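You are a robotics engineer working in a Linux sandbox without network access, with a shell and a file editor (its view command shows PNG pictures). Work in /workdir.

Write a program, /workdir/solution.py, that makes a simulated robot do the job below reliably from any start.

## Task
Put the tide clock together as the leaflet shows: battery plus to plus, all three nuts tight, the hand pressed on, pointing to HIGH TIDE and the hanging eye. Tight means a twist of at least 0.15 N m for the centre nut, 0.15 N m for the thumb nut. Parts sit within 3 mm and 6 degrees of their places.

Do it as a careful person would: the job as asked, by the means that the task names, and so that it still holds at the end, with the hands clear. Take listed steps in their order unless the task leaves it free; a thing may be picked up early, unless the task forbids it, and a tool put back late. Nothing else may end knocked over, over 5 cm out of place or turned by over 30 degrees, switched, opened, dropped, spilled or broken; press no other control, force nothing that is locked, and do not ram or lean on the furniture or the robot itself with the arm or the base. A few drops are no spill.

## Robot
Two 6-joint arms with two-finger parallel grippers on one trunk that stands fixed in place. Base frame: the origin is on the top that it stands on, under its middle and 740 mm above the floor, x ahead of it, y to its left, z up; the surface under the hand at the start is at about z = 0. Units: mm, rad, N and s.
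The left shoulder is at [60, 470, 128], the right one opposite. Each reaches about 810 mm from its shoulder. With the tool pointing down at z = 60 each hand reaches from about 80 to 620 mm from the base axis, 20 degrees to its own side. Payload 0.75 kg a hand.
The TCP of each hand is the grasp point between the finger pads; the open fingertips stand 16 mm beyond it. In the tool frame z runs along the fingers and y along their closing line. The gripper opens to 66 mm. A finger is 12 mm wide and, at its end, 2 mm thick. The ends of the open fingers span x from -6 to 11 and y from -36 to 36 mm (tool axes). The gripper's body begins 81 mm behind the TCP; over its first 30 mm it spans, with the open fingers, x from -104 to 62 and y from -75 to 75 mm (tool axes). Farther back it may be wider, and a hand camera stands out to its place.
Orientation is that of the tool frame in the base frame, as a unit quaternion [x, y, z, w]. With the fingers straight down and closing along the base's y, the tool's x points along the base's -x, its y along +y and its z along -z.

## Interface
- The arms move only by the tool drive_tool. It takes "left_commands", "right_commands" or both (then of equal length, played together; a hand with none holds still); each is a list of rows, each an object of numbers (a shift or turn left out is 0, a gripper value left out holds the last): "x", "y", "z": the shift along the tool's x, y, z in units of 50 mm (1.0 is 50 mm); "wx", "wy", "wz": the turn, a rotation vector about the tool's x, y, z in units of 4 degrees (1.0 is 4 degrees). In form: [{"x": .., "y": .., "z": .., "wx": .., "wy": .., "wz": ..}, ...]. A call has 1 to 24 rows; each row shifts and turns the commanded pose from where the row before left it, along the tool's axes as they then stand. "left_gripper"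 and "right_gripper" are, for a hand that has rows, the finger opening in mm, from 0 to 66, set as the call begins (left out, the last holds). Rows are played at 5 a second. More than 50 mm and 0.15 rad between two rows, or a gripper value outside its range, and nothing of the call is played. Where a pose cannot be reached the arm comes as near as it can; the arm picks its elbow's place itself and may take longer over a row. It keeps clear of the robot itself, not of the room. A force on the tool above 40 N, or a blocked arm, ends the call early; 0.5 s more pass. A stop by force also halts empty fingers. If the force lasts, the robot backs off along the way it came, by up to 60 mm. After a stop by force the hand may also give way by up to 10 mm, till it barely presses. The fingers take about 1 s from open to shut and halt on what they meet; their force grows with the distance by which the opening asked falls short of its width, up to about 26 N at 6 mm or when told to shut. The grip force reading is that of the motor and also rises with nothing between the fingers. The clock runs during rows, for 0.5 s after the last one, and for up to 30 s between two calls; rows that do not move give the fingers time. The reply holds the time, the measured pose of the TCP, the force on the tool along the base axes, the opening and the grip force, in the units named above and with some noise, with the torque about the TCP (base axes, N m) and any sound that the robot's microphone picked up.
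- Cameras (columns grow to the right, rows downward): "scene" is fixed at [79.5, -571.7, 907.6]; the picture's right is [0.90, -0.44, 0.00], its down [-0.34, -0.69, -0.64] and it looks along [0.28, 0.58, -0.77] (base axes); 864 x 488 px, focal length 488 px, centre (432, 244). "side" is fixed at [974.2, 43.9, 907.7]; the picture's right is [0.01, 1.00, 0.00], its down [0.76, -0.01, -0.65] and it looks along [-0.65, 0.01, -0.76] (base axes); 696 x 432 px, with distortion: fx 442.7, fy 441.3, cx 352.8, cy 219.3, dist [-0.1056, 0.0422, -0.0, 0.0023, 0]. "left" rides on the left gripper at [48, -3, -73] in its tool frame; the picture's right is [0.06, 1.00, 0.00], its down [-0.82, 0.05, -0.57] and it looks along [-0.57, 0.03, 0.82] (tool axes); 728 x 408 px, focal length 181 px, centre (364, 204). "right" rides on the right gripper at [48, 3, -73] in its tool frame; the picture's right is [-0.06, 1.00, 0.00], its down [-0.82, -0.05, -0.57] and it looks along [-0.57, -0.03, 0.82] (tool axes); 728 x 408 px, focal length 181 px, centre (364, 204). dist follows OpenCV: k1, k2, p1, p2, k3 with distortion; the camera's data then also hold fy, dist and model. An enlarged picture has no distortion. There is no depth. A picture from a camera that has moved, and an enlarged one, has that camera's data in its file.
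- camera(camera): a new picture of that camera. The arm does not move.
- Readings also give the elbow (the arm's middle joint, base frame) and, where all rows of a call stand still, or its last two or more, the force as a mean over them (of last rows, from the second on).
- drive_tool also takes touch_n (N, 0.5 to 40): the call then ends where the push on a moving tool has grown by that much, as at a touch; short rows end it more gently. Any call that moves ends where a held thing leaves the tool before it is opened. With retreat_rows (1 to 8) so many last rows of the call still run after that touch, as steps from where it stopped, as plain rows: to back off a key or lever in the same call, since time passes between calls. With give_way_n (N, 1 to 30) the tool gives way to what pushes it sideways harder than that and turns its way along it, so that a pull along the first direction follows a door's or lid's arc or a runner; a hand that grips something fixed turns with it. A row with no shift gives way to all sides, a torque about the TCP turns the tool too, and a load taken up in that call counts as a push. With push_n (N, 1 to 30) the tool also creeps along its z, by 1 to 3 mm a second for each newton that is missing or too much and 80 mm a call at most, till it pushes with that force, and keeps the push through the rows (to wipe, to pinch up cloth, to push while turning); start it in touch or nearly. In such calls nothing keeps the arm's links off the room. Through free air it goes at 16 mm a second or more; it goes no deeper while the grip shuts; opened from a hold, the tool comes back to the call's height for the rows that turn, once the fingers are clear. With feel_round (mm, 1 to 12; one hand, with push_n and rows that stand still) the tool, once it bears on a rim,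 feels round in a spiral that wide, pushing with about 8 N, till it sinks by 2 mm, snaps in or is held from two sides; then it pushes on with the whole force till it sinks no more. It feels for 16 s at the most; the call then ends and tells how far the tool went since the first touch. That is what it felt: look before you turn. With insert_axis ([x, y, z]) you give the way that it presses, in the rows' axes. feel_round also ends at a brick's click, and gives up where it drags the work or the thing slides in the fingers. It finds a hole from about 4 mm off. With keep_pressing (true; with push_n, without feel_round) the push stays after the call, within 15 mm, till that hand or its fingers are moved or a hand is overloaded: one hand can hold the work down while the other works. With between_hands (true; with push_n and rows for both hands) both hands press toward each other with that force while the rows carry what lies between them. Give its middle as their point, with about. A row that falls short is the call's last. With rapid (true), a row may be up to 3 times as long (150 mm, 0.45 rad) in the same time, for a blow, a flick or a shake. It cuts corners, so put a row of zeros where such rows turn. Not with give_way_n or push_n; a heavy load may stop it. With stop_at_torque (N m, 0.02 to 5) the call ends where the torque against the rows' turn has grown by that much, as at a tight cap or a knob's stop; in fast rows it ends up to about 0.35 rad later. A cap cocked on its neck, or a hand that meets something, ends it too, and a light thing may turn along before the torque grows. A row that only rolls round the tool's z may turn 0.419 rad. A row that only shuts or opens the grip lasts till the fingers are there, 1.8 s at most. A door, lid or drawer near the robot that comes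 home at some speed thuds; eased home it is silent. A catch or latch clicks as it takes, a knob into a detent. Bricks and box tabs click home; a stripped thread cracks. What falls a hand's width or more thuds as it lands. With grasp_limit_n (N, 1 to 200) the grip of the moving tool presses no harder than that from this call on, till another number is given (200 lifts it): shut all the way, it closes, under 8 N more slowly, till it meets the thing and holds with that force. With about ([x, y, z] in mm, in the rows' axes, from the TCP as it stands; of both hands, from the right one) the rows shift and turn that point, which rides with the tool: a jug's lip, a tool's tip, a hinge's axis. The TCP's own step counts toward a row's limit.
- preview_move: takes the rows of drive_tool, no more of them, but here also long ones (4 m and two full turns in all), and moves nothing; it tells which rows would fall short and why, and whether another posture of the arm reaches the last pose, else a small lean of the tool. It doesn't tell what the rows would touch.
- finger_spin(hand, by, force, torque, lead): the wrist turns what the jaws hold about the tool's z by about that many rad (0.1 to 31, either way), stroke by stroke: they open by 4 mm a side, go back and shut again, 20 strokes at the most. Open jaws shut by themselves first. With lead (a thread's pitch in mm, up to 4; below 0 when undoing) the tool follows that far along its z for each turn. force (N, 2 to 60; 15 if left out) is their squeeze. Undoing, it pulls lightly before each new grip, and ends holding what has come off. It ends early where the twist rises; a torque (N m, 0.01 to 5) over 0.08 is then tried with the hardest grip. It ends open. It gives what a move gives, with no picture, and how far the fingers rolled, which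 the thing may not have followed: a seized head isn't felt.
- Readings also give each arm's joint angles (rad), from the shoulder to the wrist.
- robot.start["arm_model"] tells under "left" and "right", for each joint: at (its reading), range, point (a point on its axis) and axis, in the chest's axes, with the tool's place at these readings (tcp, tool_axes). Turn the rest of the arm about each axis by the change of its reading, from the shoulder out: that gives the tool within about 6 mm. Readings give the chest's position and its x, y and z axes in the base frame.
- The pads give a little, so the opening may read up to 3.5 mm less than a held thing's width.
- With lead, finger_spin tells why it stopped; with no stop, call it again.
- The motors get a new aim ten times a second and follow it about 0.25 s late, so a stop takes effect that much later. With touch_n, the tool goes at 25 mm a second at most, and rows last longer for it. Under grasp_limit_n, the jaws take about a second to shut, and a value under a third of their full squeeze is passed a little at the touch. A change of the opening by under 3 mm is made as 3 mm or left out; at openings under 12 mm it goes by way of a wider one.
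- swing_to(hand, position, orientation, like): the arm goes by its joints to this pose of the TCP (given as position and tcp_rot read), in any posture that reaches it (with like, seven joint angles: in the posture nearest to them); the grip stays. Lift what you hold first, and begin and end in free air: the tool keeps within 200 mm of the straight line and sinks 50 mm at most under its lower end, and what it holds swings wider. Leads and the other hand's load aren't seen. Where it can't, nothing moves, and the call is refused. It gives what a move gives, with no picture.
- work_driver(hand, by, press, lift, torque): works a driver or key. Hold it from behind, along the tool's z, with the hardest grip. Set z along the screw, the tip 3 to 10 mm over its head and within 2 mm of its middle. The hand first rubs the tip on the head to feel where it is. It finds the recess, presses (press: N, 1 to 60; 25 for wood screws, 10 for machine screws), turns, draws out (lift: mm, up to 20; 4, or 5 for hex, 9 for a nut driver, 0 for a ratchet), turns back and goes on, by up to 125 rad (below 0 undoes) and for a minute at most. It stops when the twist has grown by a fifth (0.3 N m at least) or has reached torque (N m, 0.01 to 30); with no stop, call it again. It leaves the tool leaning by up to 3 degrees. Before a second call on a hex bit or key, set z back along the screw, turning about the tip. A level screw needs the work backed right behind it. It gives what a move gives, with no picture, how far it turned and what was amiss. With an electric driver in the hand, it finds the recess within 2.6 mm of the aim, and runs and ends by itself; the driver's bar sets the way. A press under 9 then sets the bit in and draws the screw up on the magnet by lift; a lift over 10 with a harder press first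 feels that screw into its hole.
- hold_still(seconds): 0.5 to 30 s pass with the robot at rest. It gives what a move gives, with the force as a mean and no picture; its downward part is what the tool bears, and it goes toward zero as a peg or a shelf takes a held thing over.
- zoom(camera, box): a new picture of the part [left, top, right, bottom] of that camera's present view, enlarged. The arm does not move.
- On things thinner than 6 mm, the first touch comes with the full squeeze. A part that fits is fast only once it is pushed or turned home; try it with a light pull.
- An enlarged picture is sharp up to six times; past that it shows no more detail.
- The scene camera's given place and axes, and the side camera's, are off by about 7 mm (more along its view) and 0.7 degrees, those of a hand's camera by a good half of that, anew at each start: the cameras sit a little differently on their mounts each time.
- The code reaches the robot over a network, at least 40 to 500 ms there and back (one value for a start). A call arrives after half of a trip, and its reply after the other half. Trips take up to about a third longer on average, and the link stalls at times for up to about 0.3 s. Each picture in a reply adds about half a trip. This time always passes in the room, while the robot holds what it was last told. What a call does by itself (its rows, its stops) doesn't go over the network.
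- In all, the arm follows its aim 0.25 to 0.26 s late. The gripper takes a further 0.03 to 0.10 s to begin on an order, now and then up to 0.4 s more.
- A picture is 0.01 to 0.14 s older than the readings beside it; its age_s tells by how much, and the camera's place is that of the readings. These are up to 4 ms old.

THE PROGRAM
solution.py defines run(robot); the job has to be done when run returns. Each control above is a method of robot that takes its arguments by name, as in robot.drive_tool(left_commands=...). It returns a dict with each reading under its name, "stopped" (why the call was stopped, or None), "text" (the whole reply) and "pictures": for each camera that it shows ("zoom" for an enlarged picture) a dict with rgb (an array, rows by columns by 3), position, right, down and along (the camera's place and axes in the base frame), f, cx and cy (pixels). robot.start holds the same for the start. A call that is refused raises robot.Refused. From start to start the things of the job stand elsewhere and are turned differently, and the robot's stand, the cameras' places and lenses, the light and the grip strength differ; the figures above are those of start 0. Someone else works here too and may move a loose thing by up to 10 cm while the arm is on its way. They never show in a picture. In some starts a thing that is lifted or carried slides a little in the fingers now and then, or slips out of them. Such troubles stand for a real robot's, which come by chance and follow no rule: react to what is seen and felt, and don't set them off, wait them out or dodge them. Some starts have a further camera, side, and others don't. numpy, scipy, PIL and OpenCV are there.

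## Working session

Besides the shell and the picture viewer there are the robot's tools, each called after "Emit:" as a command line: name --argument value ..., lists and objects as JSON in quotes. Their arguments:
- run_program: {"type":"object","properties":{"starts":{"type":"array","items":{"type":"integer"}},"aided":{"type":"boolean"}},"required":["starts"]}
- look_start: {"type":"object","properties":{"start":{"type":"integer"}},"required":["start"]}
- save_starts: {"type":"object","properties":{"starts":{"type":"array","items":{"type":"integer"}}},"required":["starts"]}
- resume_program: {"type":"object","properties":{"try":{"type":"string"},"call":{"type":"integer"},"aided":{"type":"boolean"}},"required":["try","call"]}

Start 0 reads:
t: 0.0
left_position: [360.0, 402.7, 304.7]
left_tcp_rot: [0.001, 1.0, 0.002, -0.004]
left_wrist_force: [0.4, -0.4, -0.2]
left_moment: [0.02, -0.02, 0.02]
left_grip_width: 66.0
left_grasp_force: 0.0
left_joint angles: [0.222, -0.138, 0.0, 1.47, -0.002, 1.819, 0.218]
left_elbow: [77.0, 466.0, 432.9]
right_position: [396.1, -469.6, 205.0]
right_tcp_rot: [-0.002, 1.0, 0.0, -0.004]
right_wrist_force: [-0.9, -0.1, 0.3]
right_moment: [-0.02, 0.0, -0.05]
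right_grip_width: 66.0
right_grasp_force: 0.1
right_joint angles: [0.002, -0.068, 0.0, 1.728, 0.0, 1.491, -0.003]
right_elbow: [99.1, -470.1, 431.1]
chest position: [-0.1, 0.0, 128.0]
chest axes: [[1.0, 0.0, 0.0], [0.0, 1.0, 0.0], [0.0, 0.0, 1.0]]
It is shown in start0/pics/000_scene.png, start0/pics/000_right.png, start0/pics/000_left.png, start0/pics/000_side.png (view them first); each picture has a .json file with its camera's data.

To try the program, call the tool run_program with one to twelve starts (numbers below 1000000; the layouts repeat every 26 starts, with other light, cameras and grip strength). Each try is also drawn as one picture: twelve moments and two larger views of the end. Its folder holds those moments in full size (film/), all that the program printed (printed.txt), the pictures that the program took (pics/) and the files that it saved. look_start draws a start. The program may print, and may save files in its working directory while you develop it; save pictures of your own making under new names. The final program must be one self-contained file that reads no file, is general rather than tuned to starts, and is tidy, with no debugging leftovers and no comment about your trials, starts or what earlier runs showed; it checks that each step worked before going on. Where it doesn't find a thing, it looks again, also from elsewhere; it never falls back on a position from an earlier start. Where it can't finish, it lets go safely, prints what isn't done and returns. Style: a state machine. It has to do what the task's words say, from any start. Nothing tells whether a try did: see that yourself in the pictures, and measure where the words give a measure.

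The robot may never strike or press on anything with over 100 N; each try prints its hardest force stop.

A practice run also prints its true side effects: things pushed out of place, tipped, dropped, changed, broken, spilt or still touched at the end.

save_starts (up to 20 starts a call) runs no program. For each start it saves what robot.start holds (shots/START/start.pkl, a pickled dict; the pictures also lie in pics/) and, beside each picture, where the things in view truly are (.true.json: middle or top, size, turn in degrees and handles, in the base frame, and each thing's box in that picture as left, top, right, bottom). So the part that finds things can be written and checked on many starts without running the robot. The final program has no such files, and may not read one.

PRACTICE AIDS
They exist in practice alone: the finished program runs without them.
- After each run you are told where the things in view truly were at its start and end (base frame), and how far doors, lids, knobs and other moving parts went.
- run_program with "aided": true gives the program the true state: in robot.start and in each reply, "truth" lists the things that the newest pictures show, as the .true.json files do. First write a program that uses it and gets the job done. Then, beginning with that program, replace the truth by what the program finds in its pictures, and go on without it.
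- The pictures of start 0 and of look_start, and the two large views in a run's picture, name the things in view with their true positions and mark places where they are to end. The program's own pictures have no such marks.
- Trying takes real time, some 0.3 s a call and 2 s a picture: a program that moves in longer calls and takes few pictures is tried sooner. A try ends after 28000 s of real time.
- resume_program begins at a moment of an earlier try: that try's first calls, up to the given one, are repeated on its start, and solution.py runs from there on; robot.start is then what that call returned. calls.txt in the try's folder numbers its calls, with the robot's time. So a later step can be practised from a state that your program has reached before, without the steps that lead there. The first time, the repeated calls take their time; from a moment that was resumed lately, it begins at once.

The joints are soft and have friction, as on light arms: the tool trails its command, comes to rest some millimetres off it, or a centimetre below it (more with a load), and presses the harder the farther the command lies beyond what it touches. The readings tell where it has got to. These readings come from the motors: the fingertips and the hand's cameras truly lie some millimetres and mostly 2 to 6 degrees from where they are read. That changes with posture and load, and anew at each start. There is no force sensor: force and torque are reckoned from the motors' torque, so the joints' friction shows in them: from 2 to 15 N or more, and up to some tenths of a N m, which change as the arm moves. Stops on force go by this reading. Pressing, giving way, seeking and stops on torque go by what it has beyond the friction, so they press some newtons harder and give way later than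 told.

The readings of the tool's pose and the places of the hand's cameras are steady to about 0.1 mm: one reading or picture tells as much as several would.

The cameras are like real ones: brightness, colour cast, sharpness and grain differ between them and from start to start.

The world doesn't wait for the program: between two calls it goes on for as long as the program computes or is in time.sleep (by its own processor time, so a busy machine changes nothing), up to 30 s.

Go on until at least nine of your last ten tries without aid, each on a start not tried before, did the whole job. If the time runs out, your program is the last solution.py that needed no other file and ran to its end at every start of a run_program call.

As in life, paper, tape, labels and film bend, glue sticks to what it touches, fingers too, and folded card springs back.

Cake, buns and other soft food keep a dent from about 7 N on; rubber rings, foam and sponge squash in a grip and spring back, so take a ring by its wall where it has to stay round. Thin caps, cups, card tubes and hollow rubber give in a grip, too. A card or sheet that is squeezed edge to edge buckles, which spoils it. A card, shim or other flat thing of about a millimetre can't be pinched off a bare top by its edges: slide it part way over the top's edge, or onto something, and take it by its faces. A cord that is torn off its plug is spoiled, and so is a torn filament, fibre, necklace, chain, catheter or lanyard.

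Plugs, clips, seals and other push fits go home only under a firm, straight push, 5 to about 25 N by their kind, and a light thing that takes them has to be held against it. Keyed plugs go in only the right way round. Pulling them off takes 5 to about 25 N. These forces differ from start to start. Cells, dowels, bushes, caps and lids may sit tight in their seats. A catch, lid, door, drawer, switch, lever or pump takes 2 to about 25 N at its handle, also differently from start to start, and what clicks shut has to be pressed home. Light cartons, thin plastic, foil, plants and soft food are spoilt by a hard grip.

```bash
cd /workdir; ls -laR . | head -60; cat start0/pics/*.json; nproc; free -g
```

```text
.:
total 16
drwxr-xr-x  4 agent agent 4096 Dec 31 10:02 .
drwxr-xr-x 22 root  root  4096 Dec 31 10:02 ..
drwxr-xr-x  2 agent agent 4096 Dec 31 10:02 pics
drwxr-xr-x  3 agent agent 4096 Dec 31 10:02 start0

./pics:
total 8
drwxr-xr-x 2 agent agent 4096 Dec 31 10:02 .
drwxr-xr-x 4 agent agent 4096 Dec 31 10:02 ..

./start0:
total 12
drwxr-xr-x 3 agent agent 4096 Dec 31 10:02 .
drwxr-xr-x 4 agent agent 4096 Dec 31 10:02 ..
drwxr-xr-x 2 agent agent 4096 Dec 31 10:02 pics

./start0/pics:
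total 1964
drwxr-xr-x 2 agent agent   4096 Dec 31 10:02 .
drwxr-xr-x 3 agent agent   4096 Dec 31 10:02 ..
-rw-r--r-- 1 agent agent    195 Jan  1  1970 000_left.json
-rw-r--r-- 1 agent agent 417865 Jan  1  1970 000_left.png
-rw-r--r-- 1 agent agent    196 Jan  1  1970 000_right.json
-rw-r--r-- 1 agent agent 357989 Jan  1  1970 000_right.png
-rw-r--r-- 1 agent agent    194 Jan  1  1970 000_scene.json
-rw-r--r-- 1 agent agent 767494 Jan  1  1970 000_scene.png
-rw-r--r-- 1 agent agent    267 Jan  1  1970 000_side.json
-rw-r--r-- 1 agent agent 430543 Jan  1  1970 000_side.png
{"position": [313.2, 399.5, 378.3], "right": [-0.0584, 0.9983, 0.0041], "down": [0.8216, 0.0458, 0.5682], "along": [0.5671, 0.0365, -0.8229], "f": 180.8, "cx": 364.0, "cy": 204.0, "age_s": 0.023}{"position": [348.8, -467.0, 278.2], "right": [0.0558, 0.9985, -0.0005], "down": [0.822, -0.0456, 0.5677], "along": [0.5668, -0.032, -0.8232], "f": 180.8, "cx": 364.0, "cy": 204.0, "age_s": 0.052}{"position": [79.5, -571.7, 907.6], "right": [0.898, -0.4399, 0.0], "down": [-0.3366, -0.6872, -0.6438], "along": [0.2832, 0.5781, -0.7652], "f": 488.1, "cx": 432.0, "cy": 244.0, "age_s": 0.092}{"position": [974.2, 43.9, 907.7], "right": [0.0111, 0.9999, 0.0], "down": [0.7573, -0.0084, -0.653], "along": [-0.653, 0.0072, -0.7574], "f": 442.7, "cx": 352.8, "cy": 219.3, "fy": 441.3, "dist": [-0.1056, 0.0422, -0.0, 0.0023, 0], "model": "radial", "age_s": 0.123}2
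               total        used        free      shared  buff/cache   available
Mem:               3           0           3           0           0           3
Swap:              0           0           0
```

View /workdir/start0/pics/000_scene.png

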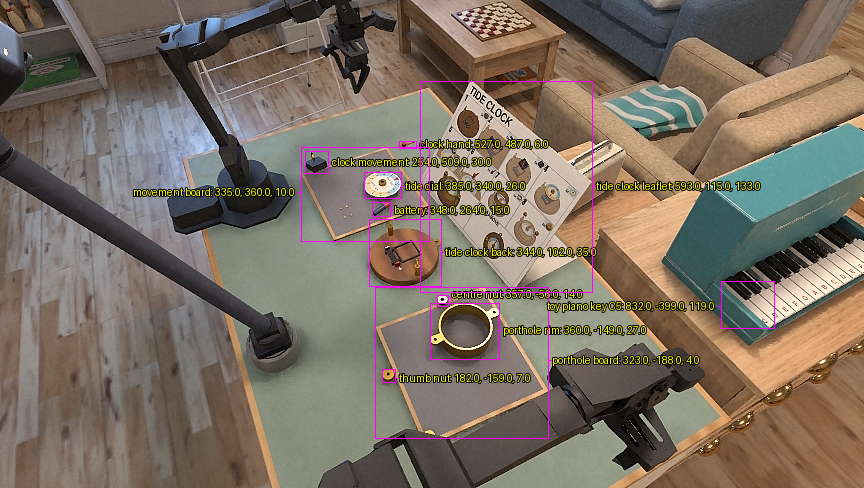

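View /workdir/start0/pics/000_right.png

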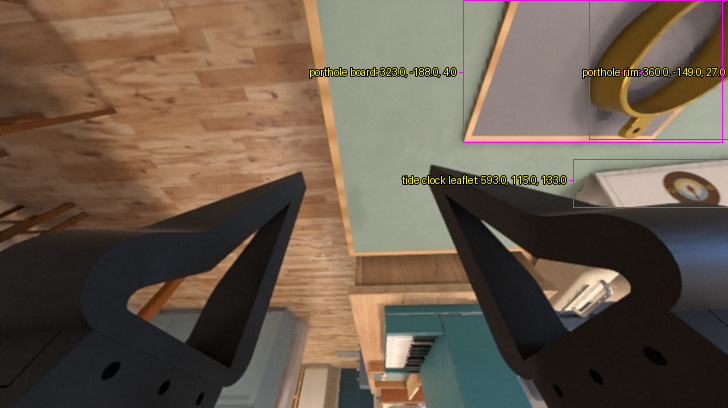

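View /workdir/start0/pics/000_left.png

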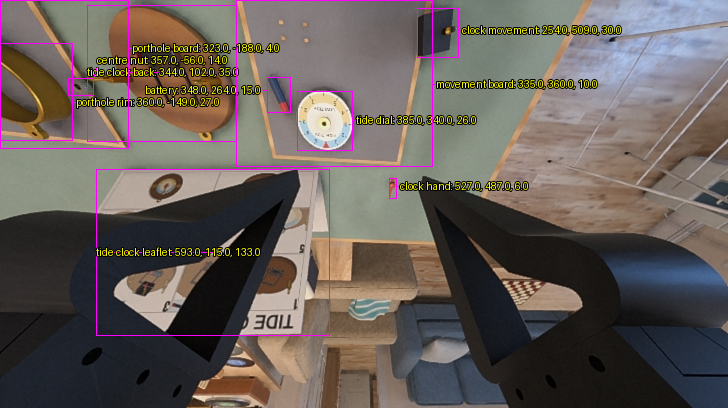

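View /workdir/start0/pics/000_side.png

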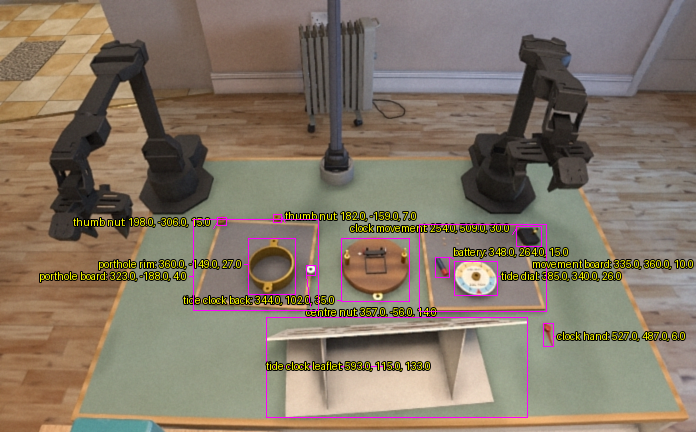

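Emit:
save_starts --starts '[0,1,2,3,4,5,6,7,8,9,10,11,12]'

```text
shots/0: start.pkl, pics/000_scene.true.json, pics/000_right.true.json, pics/000_left.true.json, pics/000_side.true.json
shots/1: start.pkl, pics/000_scene.true.json, pics/000_right.true.json, pics/000_left.true.json, pics/000_side.true.json
shots/2: start.pkl, pics/000_scene.true.json, pics/000_right.true.json, pics/000_left.true.json, pics/000_side.true.json
shots/3: start.pkl, pics/000_scene.true.json, pics/000_right.true.json, pics/000_left.true.json, pics/000_side.true.json
shots/4: start.pkl, pics/000_scene.true.json, pics/000_right.true.json, pics/000_left.true.json, pics/000_side.true.json
shots/5: start.pkl, pics/000_scene.true.json, pics/000_right.true.json, pics/000_left.true.json, pics/000_side.true.json
shots/6: start.pkl, pics/000_scene.true.json, pics/000_right.true.json, pics/000_left.true.json, pics/000_side.true.json
shots/7: start.pkl, pics/000_scene.true.json, pics/000_right.true.json, pics/000_left.true.json, pics/000_side.true.json
shots/8: start.pkl, pics/000_scene.true.json, pics/000_right.true.json, pics/000_left.true.json, pics/000_side.true.json
shots/9: start.pkl, pics/000_scene.true.json, pics/000_right.true.json, pics/000_left.true.json, pics/000_side.true.json
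shots/10: start.pkl, pics/000_scene.true.json, pics/000_right.true.json, pics/000_left.true.json, pics/000_side.true.json
shots/11: start.pkl, pics/000_scene.true.json, pics/000_right.true.json, pics/000_left.true.json, pics/000_side.true.json
shots/12: start.pkl, pics/000_scene.true.json, pics/000_right.true.json, pics/000_left.true.json, pics/000_side.true.json
```

```bash
cd /workdir; cat > solution.py <<'EOF'
import numpy as np
def run(robot):
    s = robot.start
    for k,v in s.items():
        if k!='pictures': print(k, v)
    print([m for m in dir(robot)])
    for box in ([420,70,620,290],[440,90,530,180],[490,120,590,230],[425,150,520,240],[470,190,570,290],[355,210,455,295],[290,135,430,235],[420,280,520,370],[365,355,455,445]):
        r = robot.zoom(camera='scene', box=box)
        print(r['text'], {k:(v if k!='rgb' else v.shape) for k,v in r['pictures']['zoom'].items()})
    for box in ([335,230,420,310],[420,220,560,350],[200,200,330,310]):
        r = robot.zoom(camera='side', box=box)
    for box in ([260,60,360,160],[400,0,480,70],[370,165,420,210]):
        r = robot.zoom(camera='left', box=box)
EOF
python3 -c "import sys,cv2,scipy,numpy;print(sys.version,cv2.__version__,scipy.__version__,numpy.__version__)"; pip list 2>/dev/null
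```

```text
3.13.15 (main, Aug  5 2026, 12:25:43) [GCC 15.3.0] 4.12.0 1.16.1 2.3.5
```

Emit:
run_program --starts '[0]' --aided true

```text
start 0: the program ran to its end; ended at 6 s after 15 calls; force stops 0; side effects: none; picture: runs/002_start0/film.png
truly, at the start (base frame, mm): tide clock back middle [344.0, 102.0, 35.0], turned -88.0 degrees; clock movement middle [254.0, 509.0, 30.0], turned -166.0 degrees; tide dial middle [385.0, 340.0, 26.0], turned -90.0 degrees; porthole rim middle [360.0, -149.0, 27.0], turned -180.0 degrees; battery middle [348.0, 264.0, 15.0], turned 18.0 degrees; centre nut middle [357.0, -56.0, 14.0], turned 81.0 degrees; clock hand middle [527.0, 487.0, 6.0], turned -89.0 degrees; thumb nut middle [182.0, -159.0, 7.0], turned -150.0 degrees; thumb nut middle [198.0, -306.0, 15.0], turned 95.0 degrees; movement board middle [335.0, 360.0, 10.0], turned -90.0 degrees; porthole board middle [323.0, -188.0, 4.0], turned -93.0 degrees; tide clock leaflet middle [593.0, 115.0, 133.0], turned -86.0 degrees; toy piano key C5 middle [832.0, -399.0, 119.0], slid to -0.0 (shut 0.0, open 8.0)
truly, at the end (base frame, mm): tide clock back middle [344.0, 102.0, 35.0], turned -88.0 degrees; clock movement middle [254.0, 509.0, 30.0], turned -166.0 degrees; tide dial middle [385.0, 340.0, 26.0], turned -90.0 degrees; porthole rim middle [360.0, -149.0, 27.0], turned -180.0 degrees; battery middle [348.0, 264.0, 15.0], turned 18.0 degrees; centre nut middle [357.0, -56.0, 14.0], turned 81.0 degrees; clock hand middle [527.0, 487.0, 6.0], turned -89.0 degrees; thumb nut middle [182.0, -159.0, 7.0], turned -150.0 degrees; thumb nut middle [198.0, -306.0, 15.0], turned 95.0 degrees; movement board middle [335.0, 360.0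, 10.0], turned -90.0 degrees; porthole board middle [323.0, -188.0, 4.0], turned -93.0 degrees; tide clock leaflet middle [593.0, 115.0, 133.0], turned -86.0 degrees; toy piano key C5 middle [832.0, -399.0, 119.0], slid to -0.0 (shut 0.0, open 8.0)
truly, parts that move: toy piano key C5 slides from 0 (shut) to 8 (open) mm: -0 at the start, -0 to -0 on the way, -0 at the end
 'f': 1082.7, 'cx': 236.8, 'cy': 386.0, 'age_s': 0.073, 'rgb': (488, 864, 3)}
5.42 times; it has an f, cx and cy of its own {'position': array([  79.5, -571.7,  907.6]), 'right': array([ 0.898 , -0.4399,  0.    ]), 'down': array([-0.3366, -0.6872, -0.6438]), 'along': array([ 0.2832,  0.5781, -0.7652]), 'f': 2646.7, 'cx': 144.6, 'cy': 835.0, 'age_s': 0.095, 'rgb': (488, 864, 3)}
4.44 times; it has an f, cx and cy of its own {'position': array([  79.5, -571.7,  907.6]), 'right': array([ 0.898 , -0.4399,  0.    ]), 'down': array([-0.3366, -0.6872, -0.6438]), 'along': array([ 0.2832,  0.5781, -0.7652]), 'f': 2165.4, 'cx': -47.1, 'cy': 550.1, 'age_s': 0.097, 'rgb': (488, 864, 3)}
5.42 times; it has an f, cx and cy of its own {'position': array([  79.5, -571.7,  907.6]), 'right': array([ 0.898 , -0.4399,  0.    ]), 'down': array([-0.3366, -0.6872, -0.6438]), 'along': array([ 0.2832,  0.5781, -0.7652]), 'f': 2646.7, 'cx': 212.4, 'cy': 509.7, 'age_s': 0.099, 'rgb': (488, 864, 3)}
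4.88 times; it has an f, cx and cy of its own {'position': array([  79.5, -571.7,  907.6]), 'right': array([ 0.898 , -0.4399,  0.    ]), 'down': array([-0.3366, -0.6872, -0.6438]), 'along': array([ 0.2832,  0.5781, -0.7652]), 'f': 2382.0, 'cx': 2.6, 'cy': 263.5, 'age_s': 0.1, 'rgb': (488, 864, 3)}
5.74 times; it has an f, cx and cy of its own {'position': array([  79.5, -571.7,  907.6]), 'right': array([ 0.898 , -0.4399,  0.    ]), 'down': array([-0.3366, -0.6872, -0.6438]), 'along': array([ 0.2832,  0.5781, -0.7652]), 'f': 2802.3, 'cx': 587.0, 'cy': 195.2, 'age_s': 0.112, 'rgb': (488, 864, 3)}
4.88 times; it has an f, cx and cy of its own {'position': array([  79.5, -571.7,  907.6]), 'right': array([ 0.898 , -0.4399,  0.    ]), 'down': array([-0.3366, -0.6872, -0.6438]), 'along': array([ 0.2832,  0.5781, -0.7652]), 'f': 2382.0, 'cx': 783.4, 'cy': 531.9, 'age_s': 0.067, 'rgb': (488, 864, 3)}
5.42 times; it has an f, cx and cy of its own {'position': array([  79.5, -571.7,  907.6]), 'right': array([ 0.898 , -0.4399,  0.    ]), 'down': array([-0.3366, -0.6872, -0.6438]), 'along': array([ 0.2832,  0.5781, -0.7652]), 'f': 2646.7, 'cx': 226.0, 'cy': -195.2, 'age_s': 0.069, 'rgb': (488, 864, 3)}
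5.42 times; it has an f, cx and cy of its own {'position': array([  79.5, -571.7,  907.6]), 'right': array([ 0.898 , -0.4399,  0.    ]), 'down': array([-0.3366, -0.6872, -0.6438]), 'along': array([ 0.2832,  0.5781, -0.7652]), 'f': 2646.7, 'cx': 551.3, 'cy': -601.9, 'age_s': 0.081, 'rgb': (488, 864, 3)}
```

```bash
cd /workdir; ls -R runs | head -80; head -c 9000 runs/002_start0/printed.txt; cat shots/0/pics/000_side.true.json
```

```text
runs:
002_start0

runs/002_start0:
calls.txt
film
film.png
pics
printed.txt
solution.py

runs/002_start0/film:
00_0s.png
01_0s.png
02_0s.png
03_5s.png
04_5s.png
05_5s.png
06_5s.png
07_5s.png
08_5s.png
09_6s.png
10_6s.png
11_6s.png

runs/002_start0/pics:
000_left.json
000_left.png
000_right.json
000_right.png
000_scene.json
000_scene.png
000_side.json
000_side.png
001_zoom.json
001_zoom.png
002_zoom.json
002_zoom.png
003_zoom.json
003_zoom.png
004_zoom.json
004_zoom.png
005_zoom.json
005_zoom.png
006_zoom.json
006_zoom.png
007_zoom.json
007_zoom.png
008_zoom.json
008_zoom.png
009_zoom.json
009_zoom.png
010_zoom.json
010_zoom.png
011_zoom.json
011_zoom.png
012_zoom.json
012_zoom.png
013_zoom.json
013_zoom.png
015_zoom.json
015_zoom.png
016_zoom.json
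016_zoom.png
stopped None
text t: 0.0
left_position: [360.0, 402.7, 304.7]
left_tcp_rot: [0.001, 1.0, 0.002, -0.004]
left_wrist_force: [0.4, -0.4, -0.2]
left_moment: [0.02, -0.02, 0.02]
left_grip_width: 66.0
left_grasp_force: 0.0
left_joint angles: [0.222, -0.138, 0.0, 1.47, -0.002, 1.819, 0.218]
left_elbow: [77.0, 466.0, 432.9]
right_position: [396.1, -469.6, 205.0]
right_tcp_rot: [-0.002, 1.0, 0.0, -0.004]
right_wrist_force: [-0.9, -0.1, 0.3]
right_moment: [-0.02, 0.0, -0.05]
right_grip_width: 66.0
right_grasp_force: 0.1
right_joint angles: [0.002, -0.068, 0.0, 1.728, 0.0, 1.491, -0.003]
right_elbow: [99.1, -470.1, 431.1]
chest position: [-0.1, 0.0, 128.0]
chest axes: [[1.0, 0.0, 0.0], [0.0, 1.0, 0.0], [0.0, 0.0, 1.0]]
t 0.0
left_position [360.0, 402.7, 304.7]
left_tcp_rot [0.001, 1.0, 0.002, -0.004]
left_wrist_force [0.4, -0.4, -0.2]
left_moment [0.02, -0.02, 0.02]
left_grip_width 66.0
left_grasp_force 0.0
left_joint angles [0.222, -0.138, 0.0, 1.47, -0.002, 1.819, 0.218]
left_elbow [77.0, 466.0, 432.9]
right_position [396.1, -469.6, 205.0]
right_tcp_rot [-0.002, 1.0, 0.0, -0.004]
right_wrist_force [-0.9, -0.1, 0.3]
right_moment [-0.02, 0.0, -0.05]
right_grip_width 66.0
right_grasp_force 0.1
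right_joint angles [0.002, -0.068, 0.0, 1.728, 0.0, 1.491, -0.003]
right_elbow [99.1, -470.1, 431.1]
chest position [-0.1, 0.0, 128.0]
chest axes [[1.0, 0.0, 0.0], [0.0, 1.0, 0.0], [0.0, 0.0, 1.0]]
truth [{'name': 'tide clock back', 'centre': [344.0, 102.0, 35.0], 'size': [166.0, 182.0, 70.0], 'yaw': -88.0, 'tilt': 0, 'foot_top_z': [0.0, 70.0]}, {'name': 'clock movement', 'centre': [254.0, 509.0, 30.0], 'size': [44.0, 44.0, 50.0], 'yaw': -166.0, 'tilt': 14, 'foot_top_z': [0.0, 61.0]}, {'name': 'tide dial', 'centre': [385.0, 340.0, 26.0], 'size': [98.0, 98.0, 11.0], 'yaw': -90.0, 'tilt': 0, 'foot_top_z': [20.0, 31.0]}, {'name': 'porthole rim', 'centre': [360.0, -149.0, 27.0], 'size': [158.0, 109.0, 38.0], 'yaw': -180.0, 'tilt': 0, 'foot_top_z': [8.0, 46.0]}, {'name': 'battery', 'centre': [348.0, 264.0, 15.0], 'size': [50.0, 14.0, 14.0], 'yaw': 18.0, 'tilt': 9, 'foot_top_z': [7.0, 23.0]}, {'name': 'centre nut', 'centre': [357.0, -56.0, 14.0], 'size': [23.0, 23.0, 11.0], 'yaw': 81.0, 'tilt': 0, 'foot_top_z': [8.0, 19.0]}, {'name': 'clock hand', 'centre': [527.0, 487.0, 6.0], 'size': [14.0, 56.0, 11.0], 'yaw': -89.0, 'tilt': 0, 'foot_top_z': [0.0, 11.0]}, {'name': 'thumb nut', 'centre': [182.0, -159.0, 7.0], 'size': [24.0, 24.0, 13.0], 'yaw': -150.0, 'tilt': 0, 'foot_top_z': [0.0, 13.0]}, {'name': 'thumb nut', 'centre': [198.0, -306.0, 15.0], 'size': [24.0, 24.0, 13.0], 'yaw': 95.0, 'tilt': 0, 'foot_top_z': [8.0, 21.0]}, {'name': 'movement board', 'centre': [335.0, 360.0, 10.0], 'size': [270.0, 260.0, 20.0], 'yaw': -90.0, 'tilt': 0, 'foot_top_z': [0.0, 20.0]}, {'name': 'porthole board', 'centre': [323.0, -188.0, 4.0], 'size': [270.0, 260.0, 8.0], 'yaw': -93.0, 'tilt': 0, 'foot_top_z': [0.0, 8.0]}, {'name': 'tide clock leaflet', 'centre': [593.0, 115.0, 133.0], 'size': [420.0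, 193.0, 265.0], 'yaw': -86.0, 'tilt': 0, 'foot_top_z': [0.0, 265.0]}, {'name': 'toy piano key C5', 'centre': [832.0, -399.0, 119.0], 'handles': [[832.0, -420.0, 125.0]], 'moves': 'slides', 'axis': [0.0, 0.0, -1.0], 'now': -0.0, 'shut_open': [0.0, 8.0]}]
arm_model {'left': {'at': [0.22148, -0.13788, 0.00017, 1.46957, -0.0014, 1.81881, 0.21904], 'range': [[-3.05433, 3.05433], [-1.81514, 1.22173], [0.0, 0.0], [0.03491, 3.10669], [-3.05433, 3.05433], [-1.8326, 2.19911], [-3.05433, 3.05433]], 'point': [[60.0, 470.0, -48.0], [60.0, 470.0, 0.0], [60.0, 470.0, 0.0], [77.3, 466.1, 305.4], [266.9, 423.4, 352.7], [361.7, 402.0, 376.4], [360.8, 402.4, 271.7]], 'axis': [[0.0, 0.0, -1.0], [0.2197, 0.9756, 0.0], [0.0, 0.0, 0.0], [0.2197, 0.9756, 0.0], [-0.9478, 0.2135, -0.2369], [0.2194, 0.9756, 0.0014], [0.0084, -0.0033, 1.0]], 'slides': [False, False, False, False, False, False, False], 'tcp': [360.1, 402.7, 176.7], 'tool_axes': [[-1.0, 0.0014, 0.0076], [0.0014, 1.0, 0.0033], [-0.0076, 0.0033, -1.0]]}, 'right': {'at': [0.0014, -0.06824, 0.0, 1.72805, -0.00035, 1.49016, -0.00349], 'range': [[-3.05433, 3.05433], [-1.81514, 1.22173], [0.0, 0.0], [0.03491, 3.10669], [-3.05433, 3.05433], [-1.8326, 2.19911], [-3.05433, 3.05433]], 'point': [[60.0, -470.0, -48.0], [60.0, -470.0, 0.0], [60.0, -470.0, 0.0], [99.0, -469.9, 303.4], [298.2, -469.7, 285.6], [397.8, -469.5, 276.7], [396.9, -469.5, 172.0]], 'axis': [[0.0, 0.0, 1.0], [-0.0015, 1.0, 0.0], [0.0, 0.0, 0.0], [-0.0015, 1.0, 0.0], [0.996, 0.0015, -0.089], [-0.0015, 1.0, -0.0004], [-0.0085, -0.0004, -1.0]], 'slides': [False, False, False, False, False, False, False], 'tcp': [396.2, -469.6, 77.0], 'tool_axes': [[-1.0, -0.0041, 0.0077], [-0.0042, 1.0, -0.0003], [-0.0077, -0.0004, -1.0]]}}
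['Refused', '__class__', '__copy__', '__deepcopy__', '__delattr__', '__dict__', '__dir__', '__doc__', '__eq__', '__firstlineno__', '__format__', '__ge__', '__getattr__', '__getattribute__', '__getstate__', '__gt__', '__hash__', '__init__', '__init_subclass__', '__le__', '__lt__', '__module__', '__ne__', '__new__', '__reduce__', '__reduce_ex__', '__repr__', '__setattr__', '__sizeof__', '__static_attributes__', '__str__', '__subclasshook__', '__weakref__', '_answer', '_n', 'start']
2.22 times; it has an f, cx and cy of its own {'position': array([  79.5, -571.7,  907.6]), 'right': array([ 0.898 , -0.4399,  0.    ]), 'down': array([-0.3366, -0.6872, -0.6438]), 'along': array([ 0.2832,  0.5781, -0.7652]), 'f': 1082.7, 'cx': 236.8, 'cy': 386.0, 'age_s': 0.073, 'rgb': (488, 864, 3)}
5.42 times; it has an f, cx and cy of its own {'position': array([  79.5, -571.7,  907.6]), 'right': array([ 0.898 , -0.4399,  0.    ]), 'down': array([-0.3366, -0.6872, -0.6438]), 'along': array([ 0.2832,  0.5781, -0.7652]), 'f': 2646.7, 'cx': 144.6, 'cy': 835.0, 'age_s': 0.095, 'rgb': (488, 864, 3)}
4.44 times; it has an f, cx and cy of its own {'position': array([  79.5, -571.7,  907.6]), 'right': array([ 0.898 , -0.4399,  0.    ]), 'down': array([-0.3366, -0.6872, -0.6438]), 'along': array([ 0.2832,  0.5781, -0.7652]), 'f': 2165.4, 'cx': -47.1, 'cy': 550.1, 'age_s': 0.097, 'rgb': (488, 864, 3)}
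5.42 times; it has an f, cx and cy of its own {'position': array([  79.5, -571.7,  907.6]), 'right': array([ 0.898 , -0.4399,  0.    ]), 'down': array([-0.3366, -0.6872, -0.6438]), 'along': array([ 0.2832,  0.5781, -0.7652]), 'f': 2646.7, 'cx': 212.4, 'cy': 509.7, 'age_s': 0.099, 'rgb': (488, 864, 3)}
4.88 times; it has an f, cx and cy of its own {'position': array([  79.5, -571.7,  907.6]), 'right': array([ 0.898 , -0.4399,  0.    ]), 'down': array([-0.3366, -0.6872, -0.6438]), 'along': array([ 0.2832,  0.5781, -0.7652]), 'f': 2382.0, 'cx': 2.6, 'cy': 263.5, 'age_s': 0.1, 'rgb': (488, 864, 3)}
5.74 times; it has an f, cx and cy of its own {'position': array([  79.5, -571.7,  907.6]), 'right': array([ 0.898 , -0.4399,  0.    ]), 'down': array([-0.3366, -0.6872, -0.6438]), 'along': array([ 0.2832,  0.5781, -0.7652]), 'f': 2802.3, 'cx': 587.0, 'cy': 195.2, 'age_s': 0.112, 'rgb': (488, 864, 3)}
4.88 times; it has an f, cx and cy of its own {'position': array([  79.5, -571.7,  907.6]), 'right': array([ 0.898 , -0.4399,  0.    ]), 'down': array([-0.3366, -0.6872, -0.6438]), 'along': array([ 0.2832,  0.5781, -0.7652]), 'f': 2382.0, 'cx': 783.4, 'cy': 531.9, 'age_s': 0.067, 'rgb': (488, 864, 3)}
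5.42 times; it has an f, cx and cy of its own {'position': array([  79.5, -571.7,  907.6]), 'right': array([ 0.898 , -0.4399,  0.    ]), 'down': array([-0.3366, -0.6872, -0.6438]), 'along': array([ 0.2832,  0.5781, -0.7652]), 'f': 2646.7, 'cx': 226.0, 'cy': -195.2, 'age_s': 0.069, 'rgb': (488, 864, 3)}
5.42 times; it has an f, cx and cy of its own {'position': array([  79.5, -571.7,  907.6]), 'right': array([ 0.898 , -0.4399,  0.    ]), 'down': array([-0.3366, -0.6872, -0.6438]), 'along': array([ 0.2832,  0.5781, -0.7652]), 'f': 2646.7, 'cx': 551.3, 'cy': -601.9, 'age_s': 0.081, 'rgb': (488, 864, 3)}
{"time_s": 0.0, "things": [{"name": "tide clock back", "centre": [344.0, 102.0, 35.0], "size": [166.0, 182.0, 70.0], "yaw": -88.0, "tilt": 0, "foot_top_z": [0.0, 70.0], "box": [341, 238, 409, 301]}, {"name": "clock movement", "centre": [254.0, 509.0, 30.0], "size": [44.0, 44.0, 50.0], "yaw": -166.0, "tilt": 14, "foot_top_z": [0.0, 61.0], "box": [516, 226, 541, 246]}, {"name": "tide dial", "centre": [385.0, 340.0, 26.0], "size": [98.0, 98.0, 11.0], "yaw": -90.0, "tilt": 0, "foot_top_z": [20.0, 31.0], "box": [454, 261, 497, 295]}, {"name": "porthole rim", "centre": [360.0, -149.0, 27.0], "size": [158.0, 109.0, 38.0], "yaw": -180.0, "tilt": 0, "foot_top_z": [8.0, 46.0], "box": [248, 238, 295, 294]}, {"name": "battery", "centre": [348.0, 264.0, 15.0], "size": [50.0, 14.0, 14.0], "yaw": 18.0, "tilt": 9, "foot_top_z": [7.0, 23.0], "box": [435, 257, 449, 277]}, {"name": "centre nut", "centre": [357.0, -56.0, 14.0], "size": [23.0, 23.0, 11.0], "yaw": 81.0, "tilt": 0, "foot_top_z": [8.0, 19.0], "box": [306, 265, 315, 275]}, {"name": "clock hand", "centre": [527.0, 487.0, 6.0], "size": [14.0, 56.0, 11.0], "yaw": -89.0, "tilt": 0, "foot_top_z": [0.0, 11.0], "box": [543, 323, 553, 346]},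 {"name": "thumb nut", "centre": [182.0, -159.0, 7.0], "size": [24.0, 24.0, 13.0], "yaw": -150.0, "tilt": 0, "foot_top_z": [0.0, 13.0], "box": [273, 214, 281, 222]}, {"name": "thumb nut", "centre": [198.0, -306.0, 15.0], "size": [24.0, 24.0, 13.0], "yaw": 95.0, "tilt": 0, "foot_top_z": [8.0, 21.0], "box": [217, 217, 226, 225]}, {"name": "movement board", "centre": [335.0, 360.0, 10.0], "size": [270.0, 260.0, 20.0], "yaw": -90.0, "tilt": 0, "foot_top_z": [0.0, 20.0], "box": [419, 224, 546, 311]}, {"name": "porthole board", "centre": [323.0, -188.0, 4.0], "size": [270.0, 260.0, 8.0], "yaw": -93.0, "tilt": 0, "foot_top_z": [0.0, 8.0], "box": [193, 219, 318, 310]}, {"name": "tide clock leaflet", "centre": [593.0, 115.0, 133.0], "size": [420.0, 193.0, 265.0], "yaw": -86.0, "tilt": 0, "foot_top_z": [0.0, 265.0], "box": [266, 317, 527, 417]}, {"name": "toy piano key C5", "centre": [832.0, -399.0, 119.0], "handles": [[832.0, -420.0, 125.0]], "moves": "slides", "axis": [0.0, 0.0, -1.0], "now": -0.0, "shut_open": [0.0, 8.0]}]}
```

View /workdir/runs/002_start0/film.png

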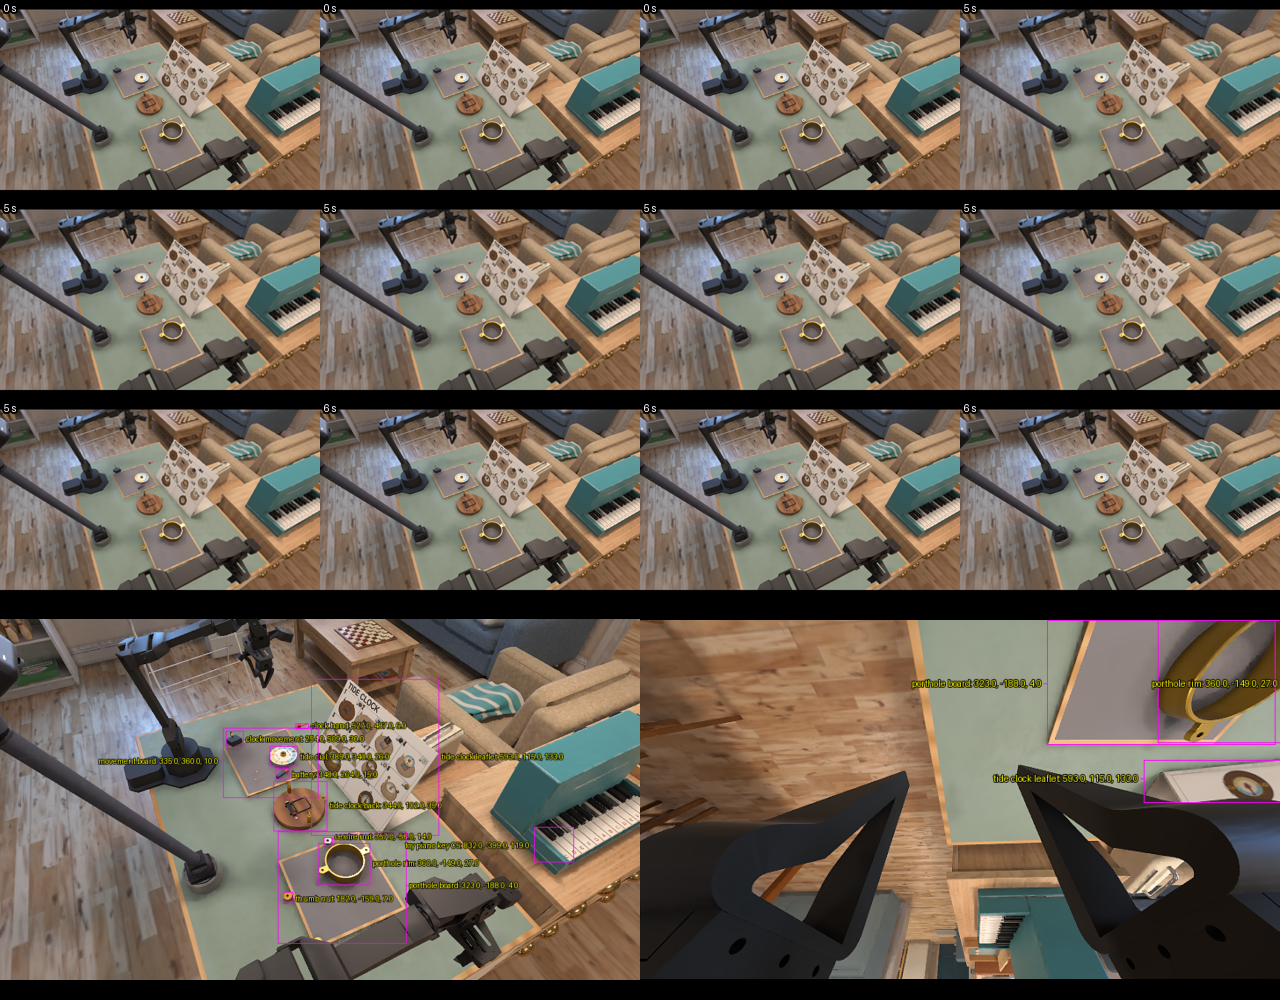

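View /workdir/runs/002_start0/pics/001_zoom.png

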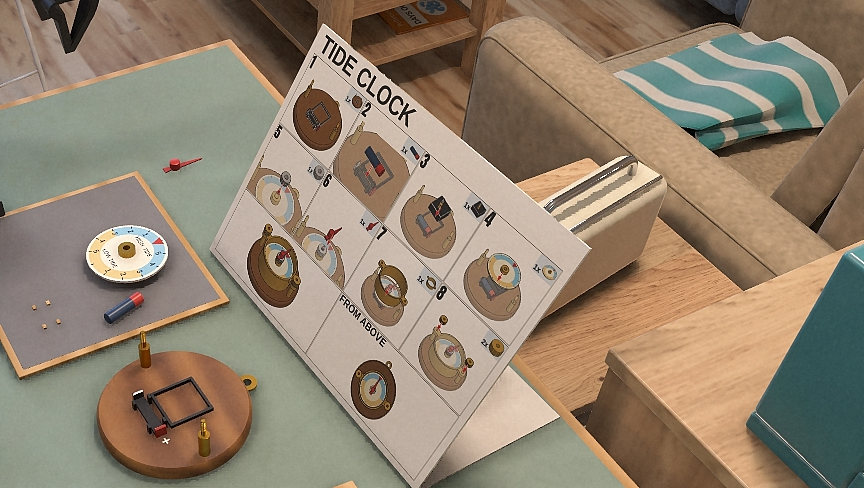

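```bash
cd /workdir; mkdir -p dev tmp; cat > dev/mont.py <<'EOF'
import sys, cv2, numpy as np
def montage(files, out, cols=2, scale=1.0, crop=None):
    ims=[cv2.imread(f) if isinstance(f,str) else f for f in files]
    if crop: ims=[i[crop[1]:crop[3],crop[0]:crop[2]] for i in ims]
    h=max(i.shape[0] for i in ims); w=max(i.shape[1] for i in ims)
    rows=(len(ims)+cols-1)//cols
    M=np.zeros((rows*h,cols*w,3),np.uint8)
    for k,i in enumerate(ims):
        r,c=divmod(k,cols); M[r*h:r*h+i.shape[0],c*w:c*w+i.shape[1]]=i
        if isinstance(files[k],str):
            cv2.putText(M,'/'.join(files[k].split('/')[-3:])[-34:],(c*w+3,r*h+int(14/scale)),0,0.42/scale,(0,255,255),max(1,int(1/scale)),cv2.LINE_AA)
    if scale!=1: M=cv2.resize(M,None,fx=scale,fy=scale,interpolation=cv2.INTER_AREA if scale<1 else cv2.INTER_CUBIC)
    cv2.imwrite(out,M)
if __name__=='__main__':
    a=sys.argv[1:]
    crop=None
    if a[3].startswith('crop='): crop=list(map(int,a.pop(3)[5:].split(',')))
    montage(a[3:],a[0],int(a[1]),float(a[2]),crop)
EOF
P=runs/002_start0/pics; python3 dev/mont.py tmp/a.png 2 1 $P/00[2-5]_zoom.png; python3 dev/mont.py tmp/b.png 2 1 $P/00[6-9]_zoom.png;  python3 dev/mont.py tmp/c.png 2 1 $P/01[0-6]_zoom.png; cat runs/002_start0/calls.txt
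```

```text
1 0.2 s zoom
2 0.6 s zoom
3 1.0 s zoom
4 1.4 s zoom
5 1.8 s zoom
6 2.2 s zoom
7 2.6 s zoom
8 3.0 s zoom
9 3.4 s zoom
10 3.9 s zoom
11 4.3 s zoom
12 4.7 s zoom
13 5.1 s zoom
14 5.5 s zoom
15 5.9 s zoom
```

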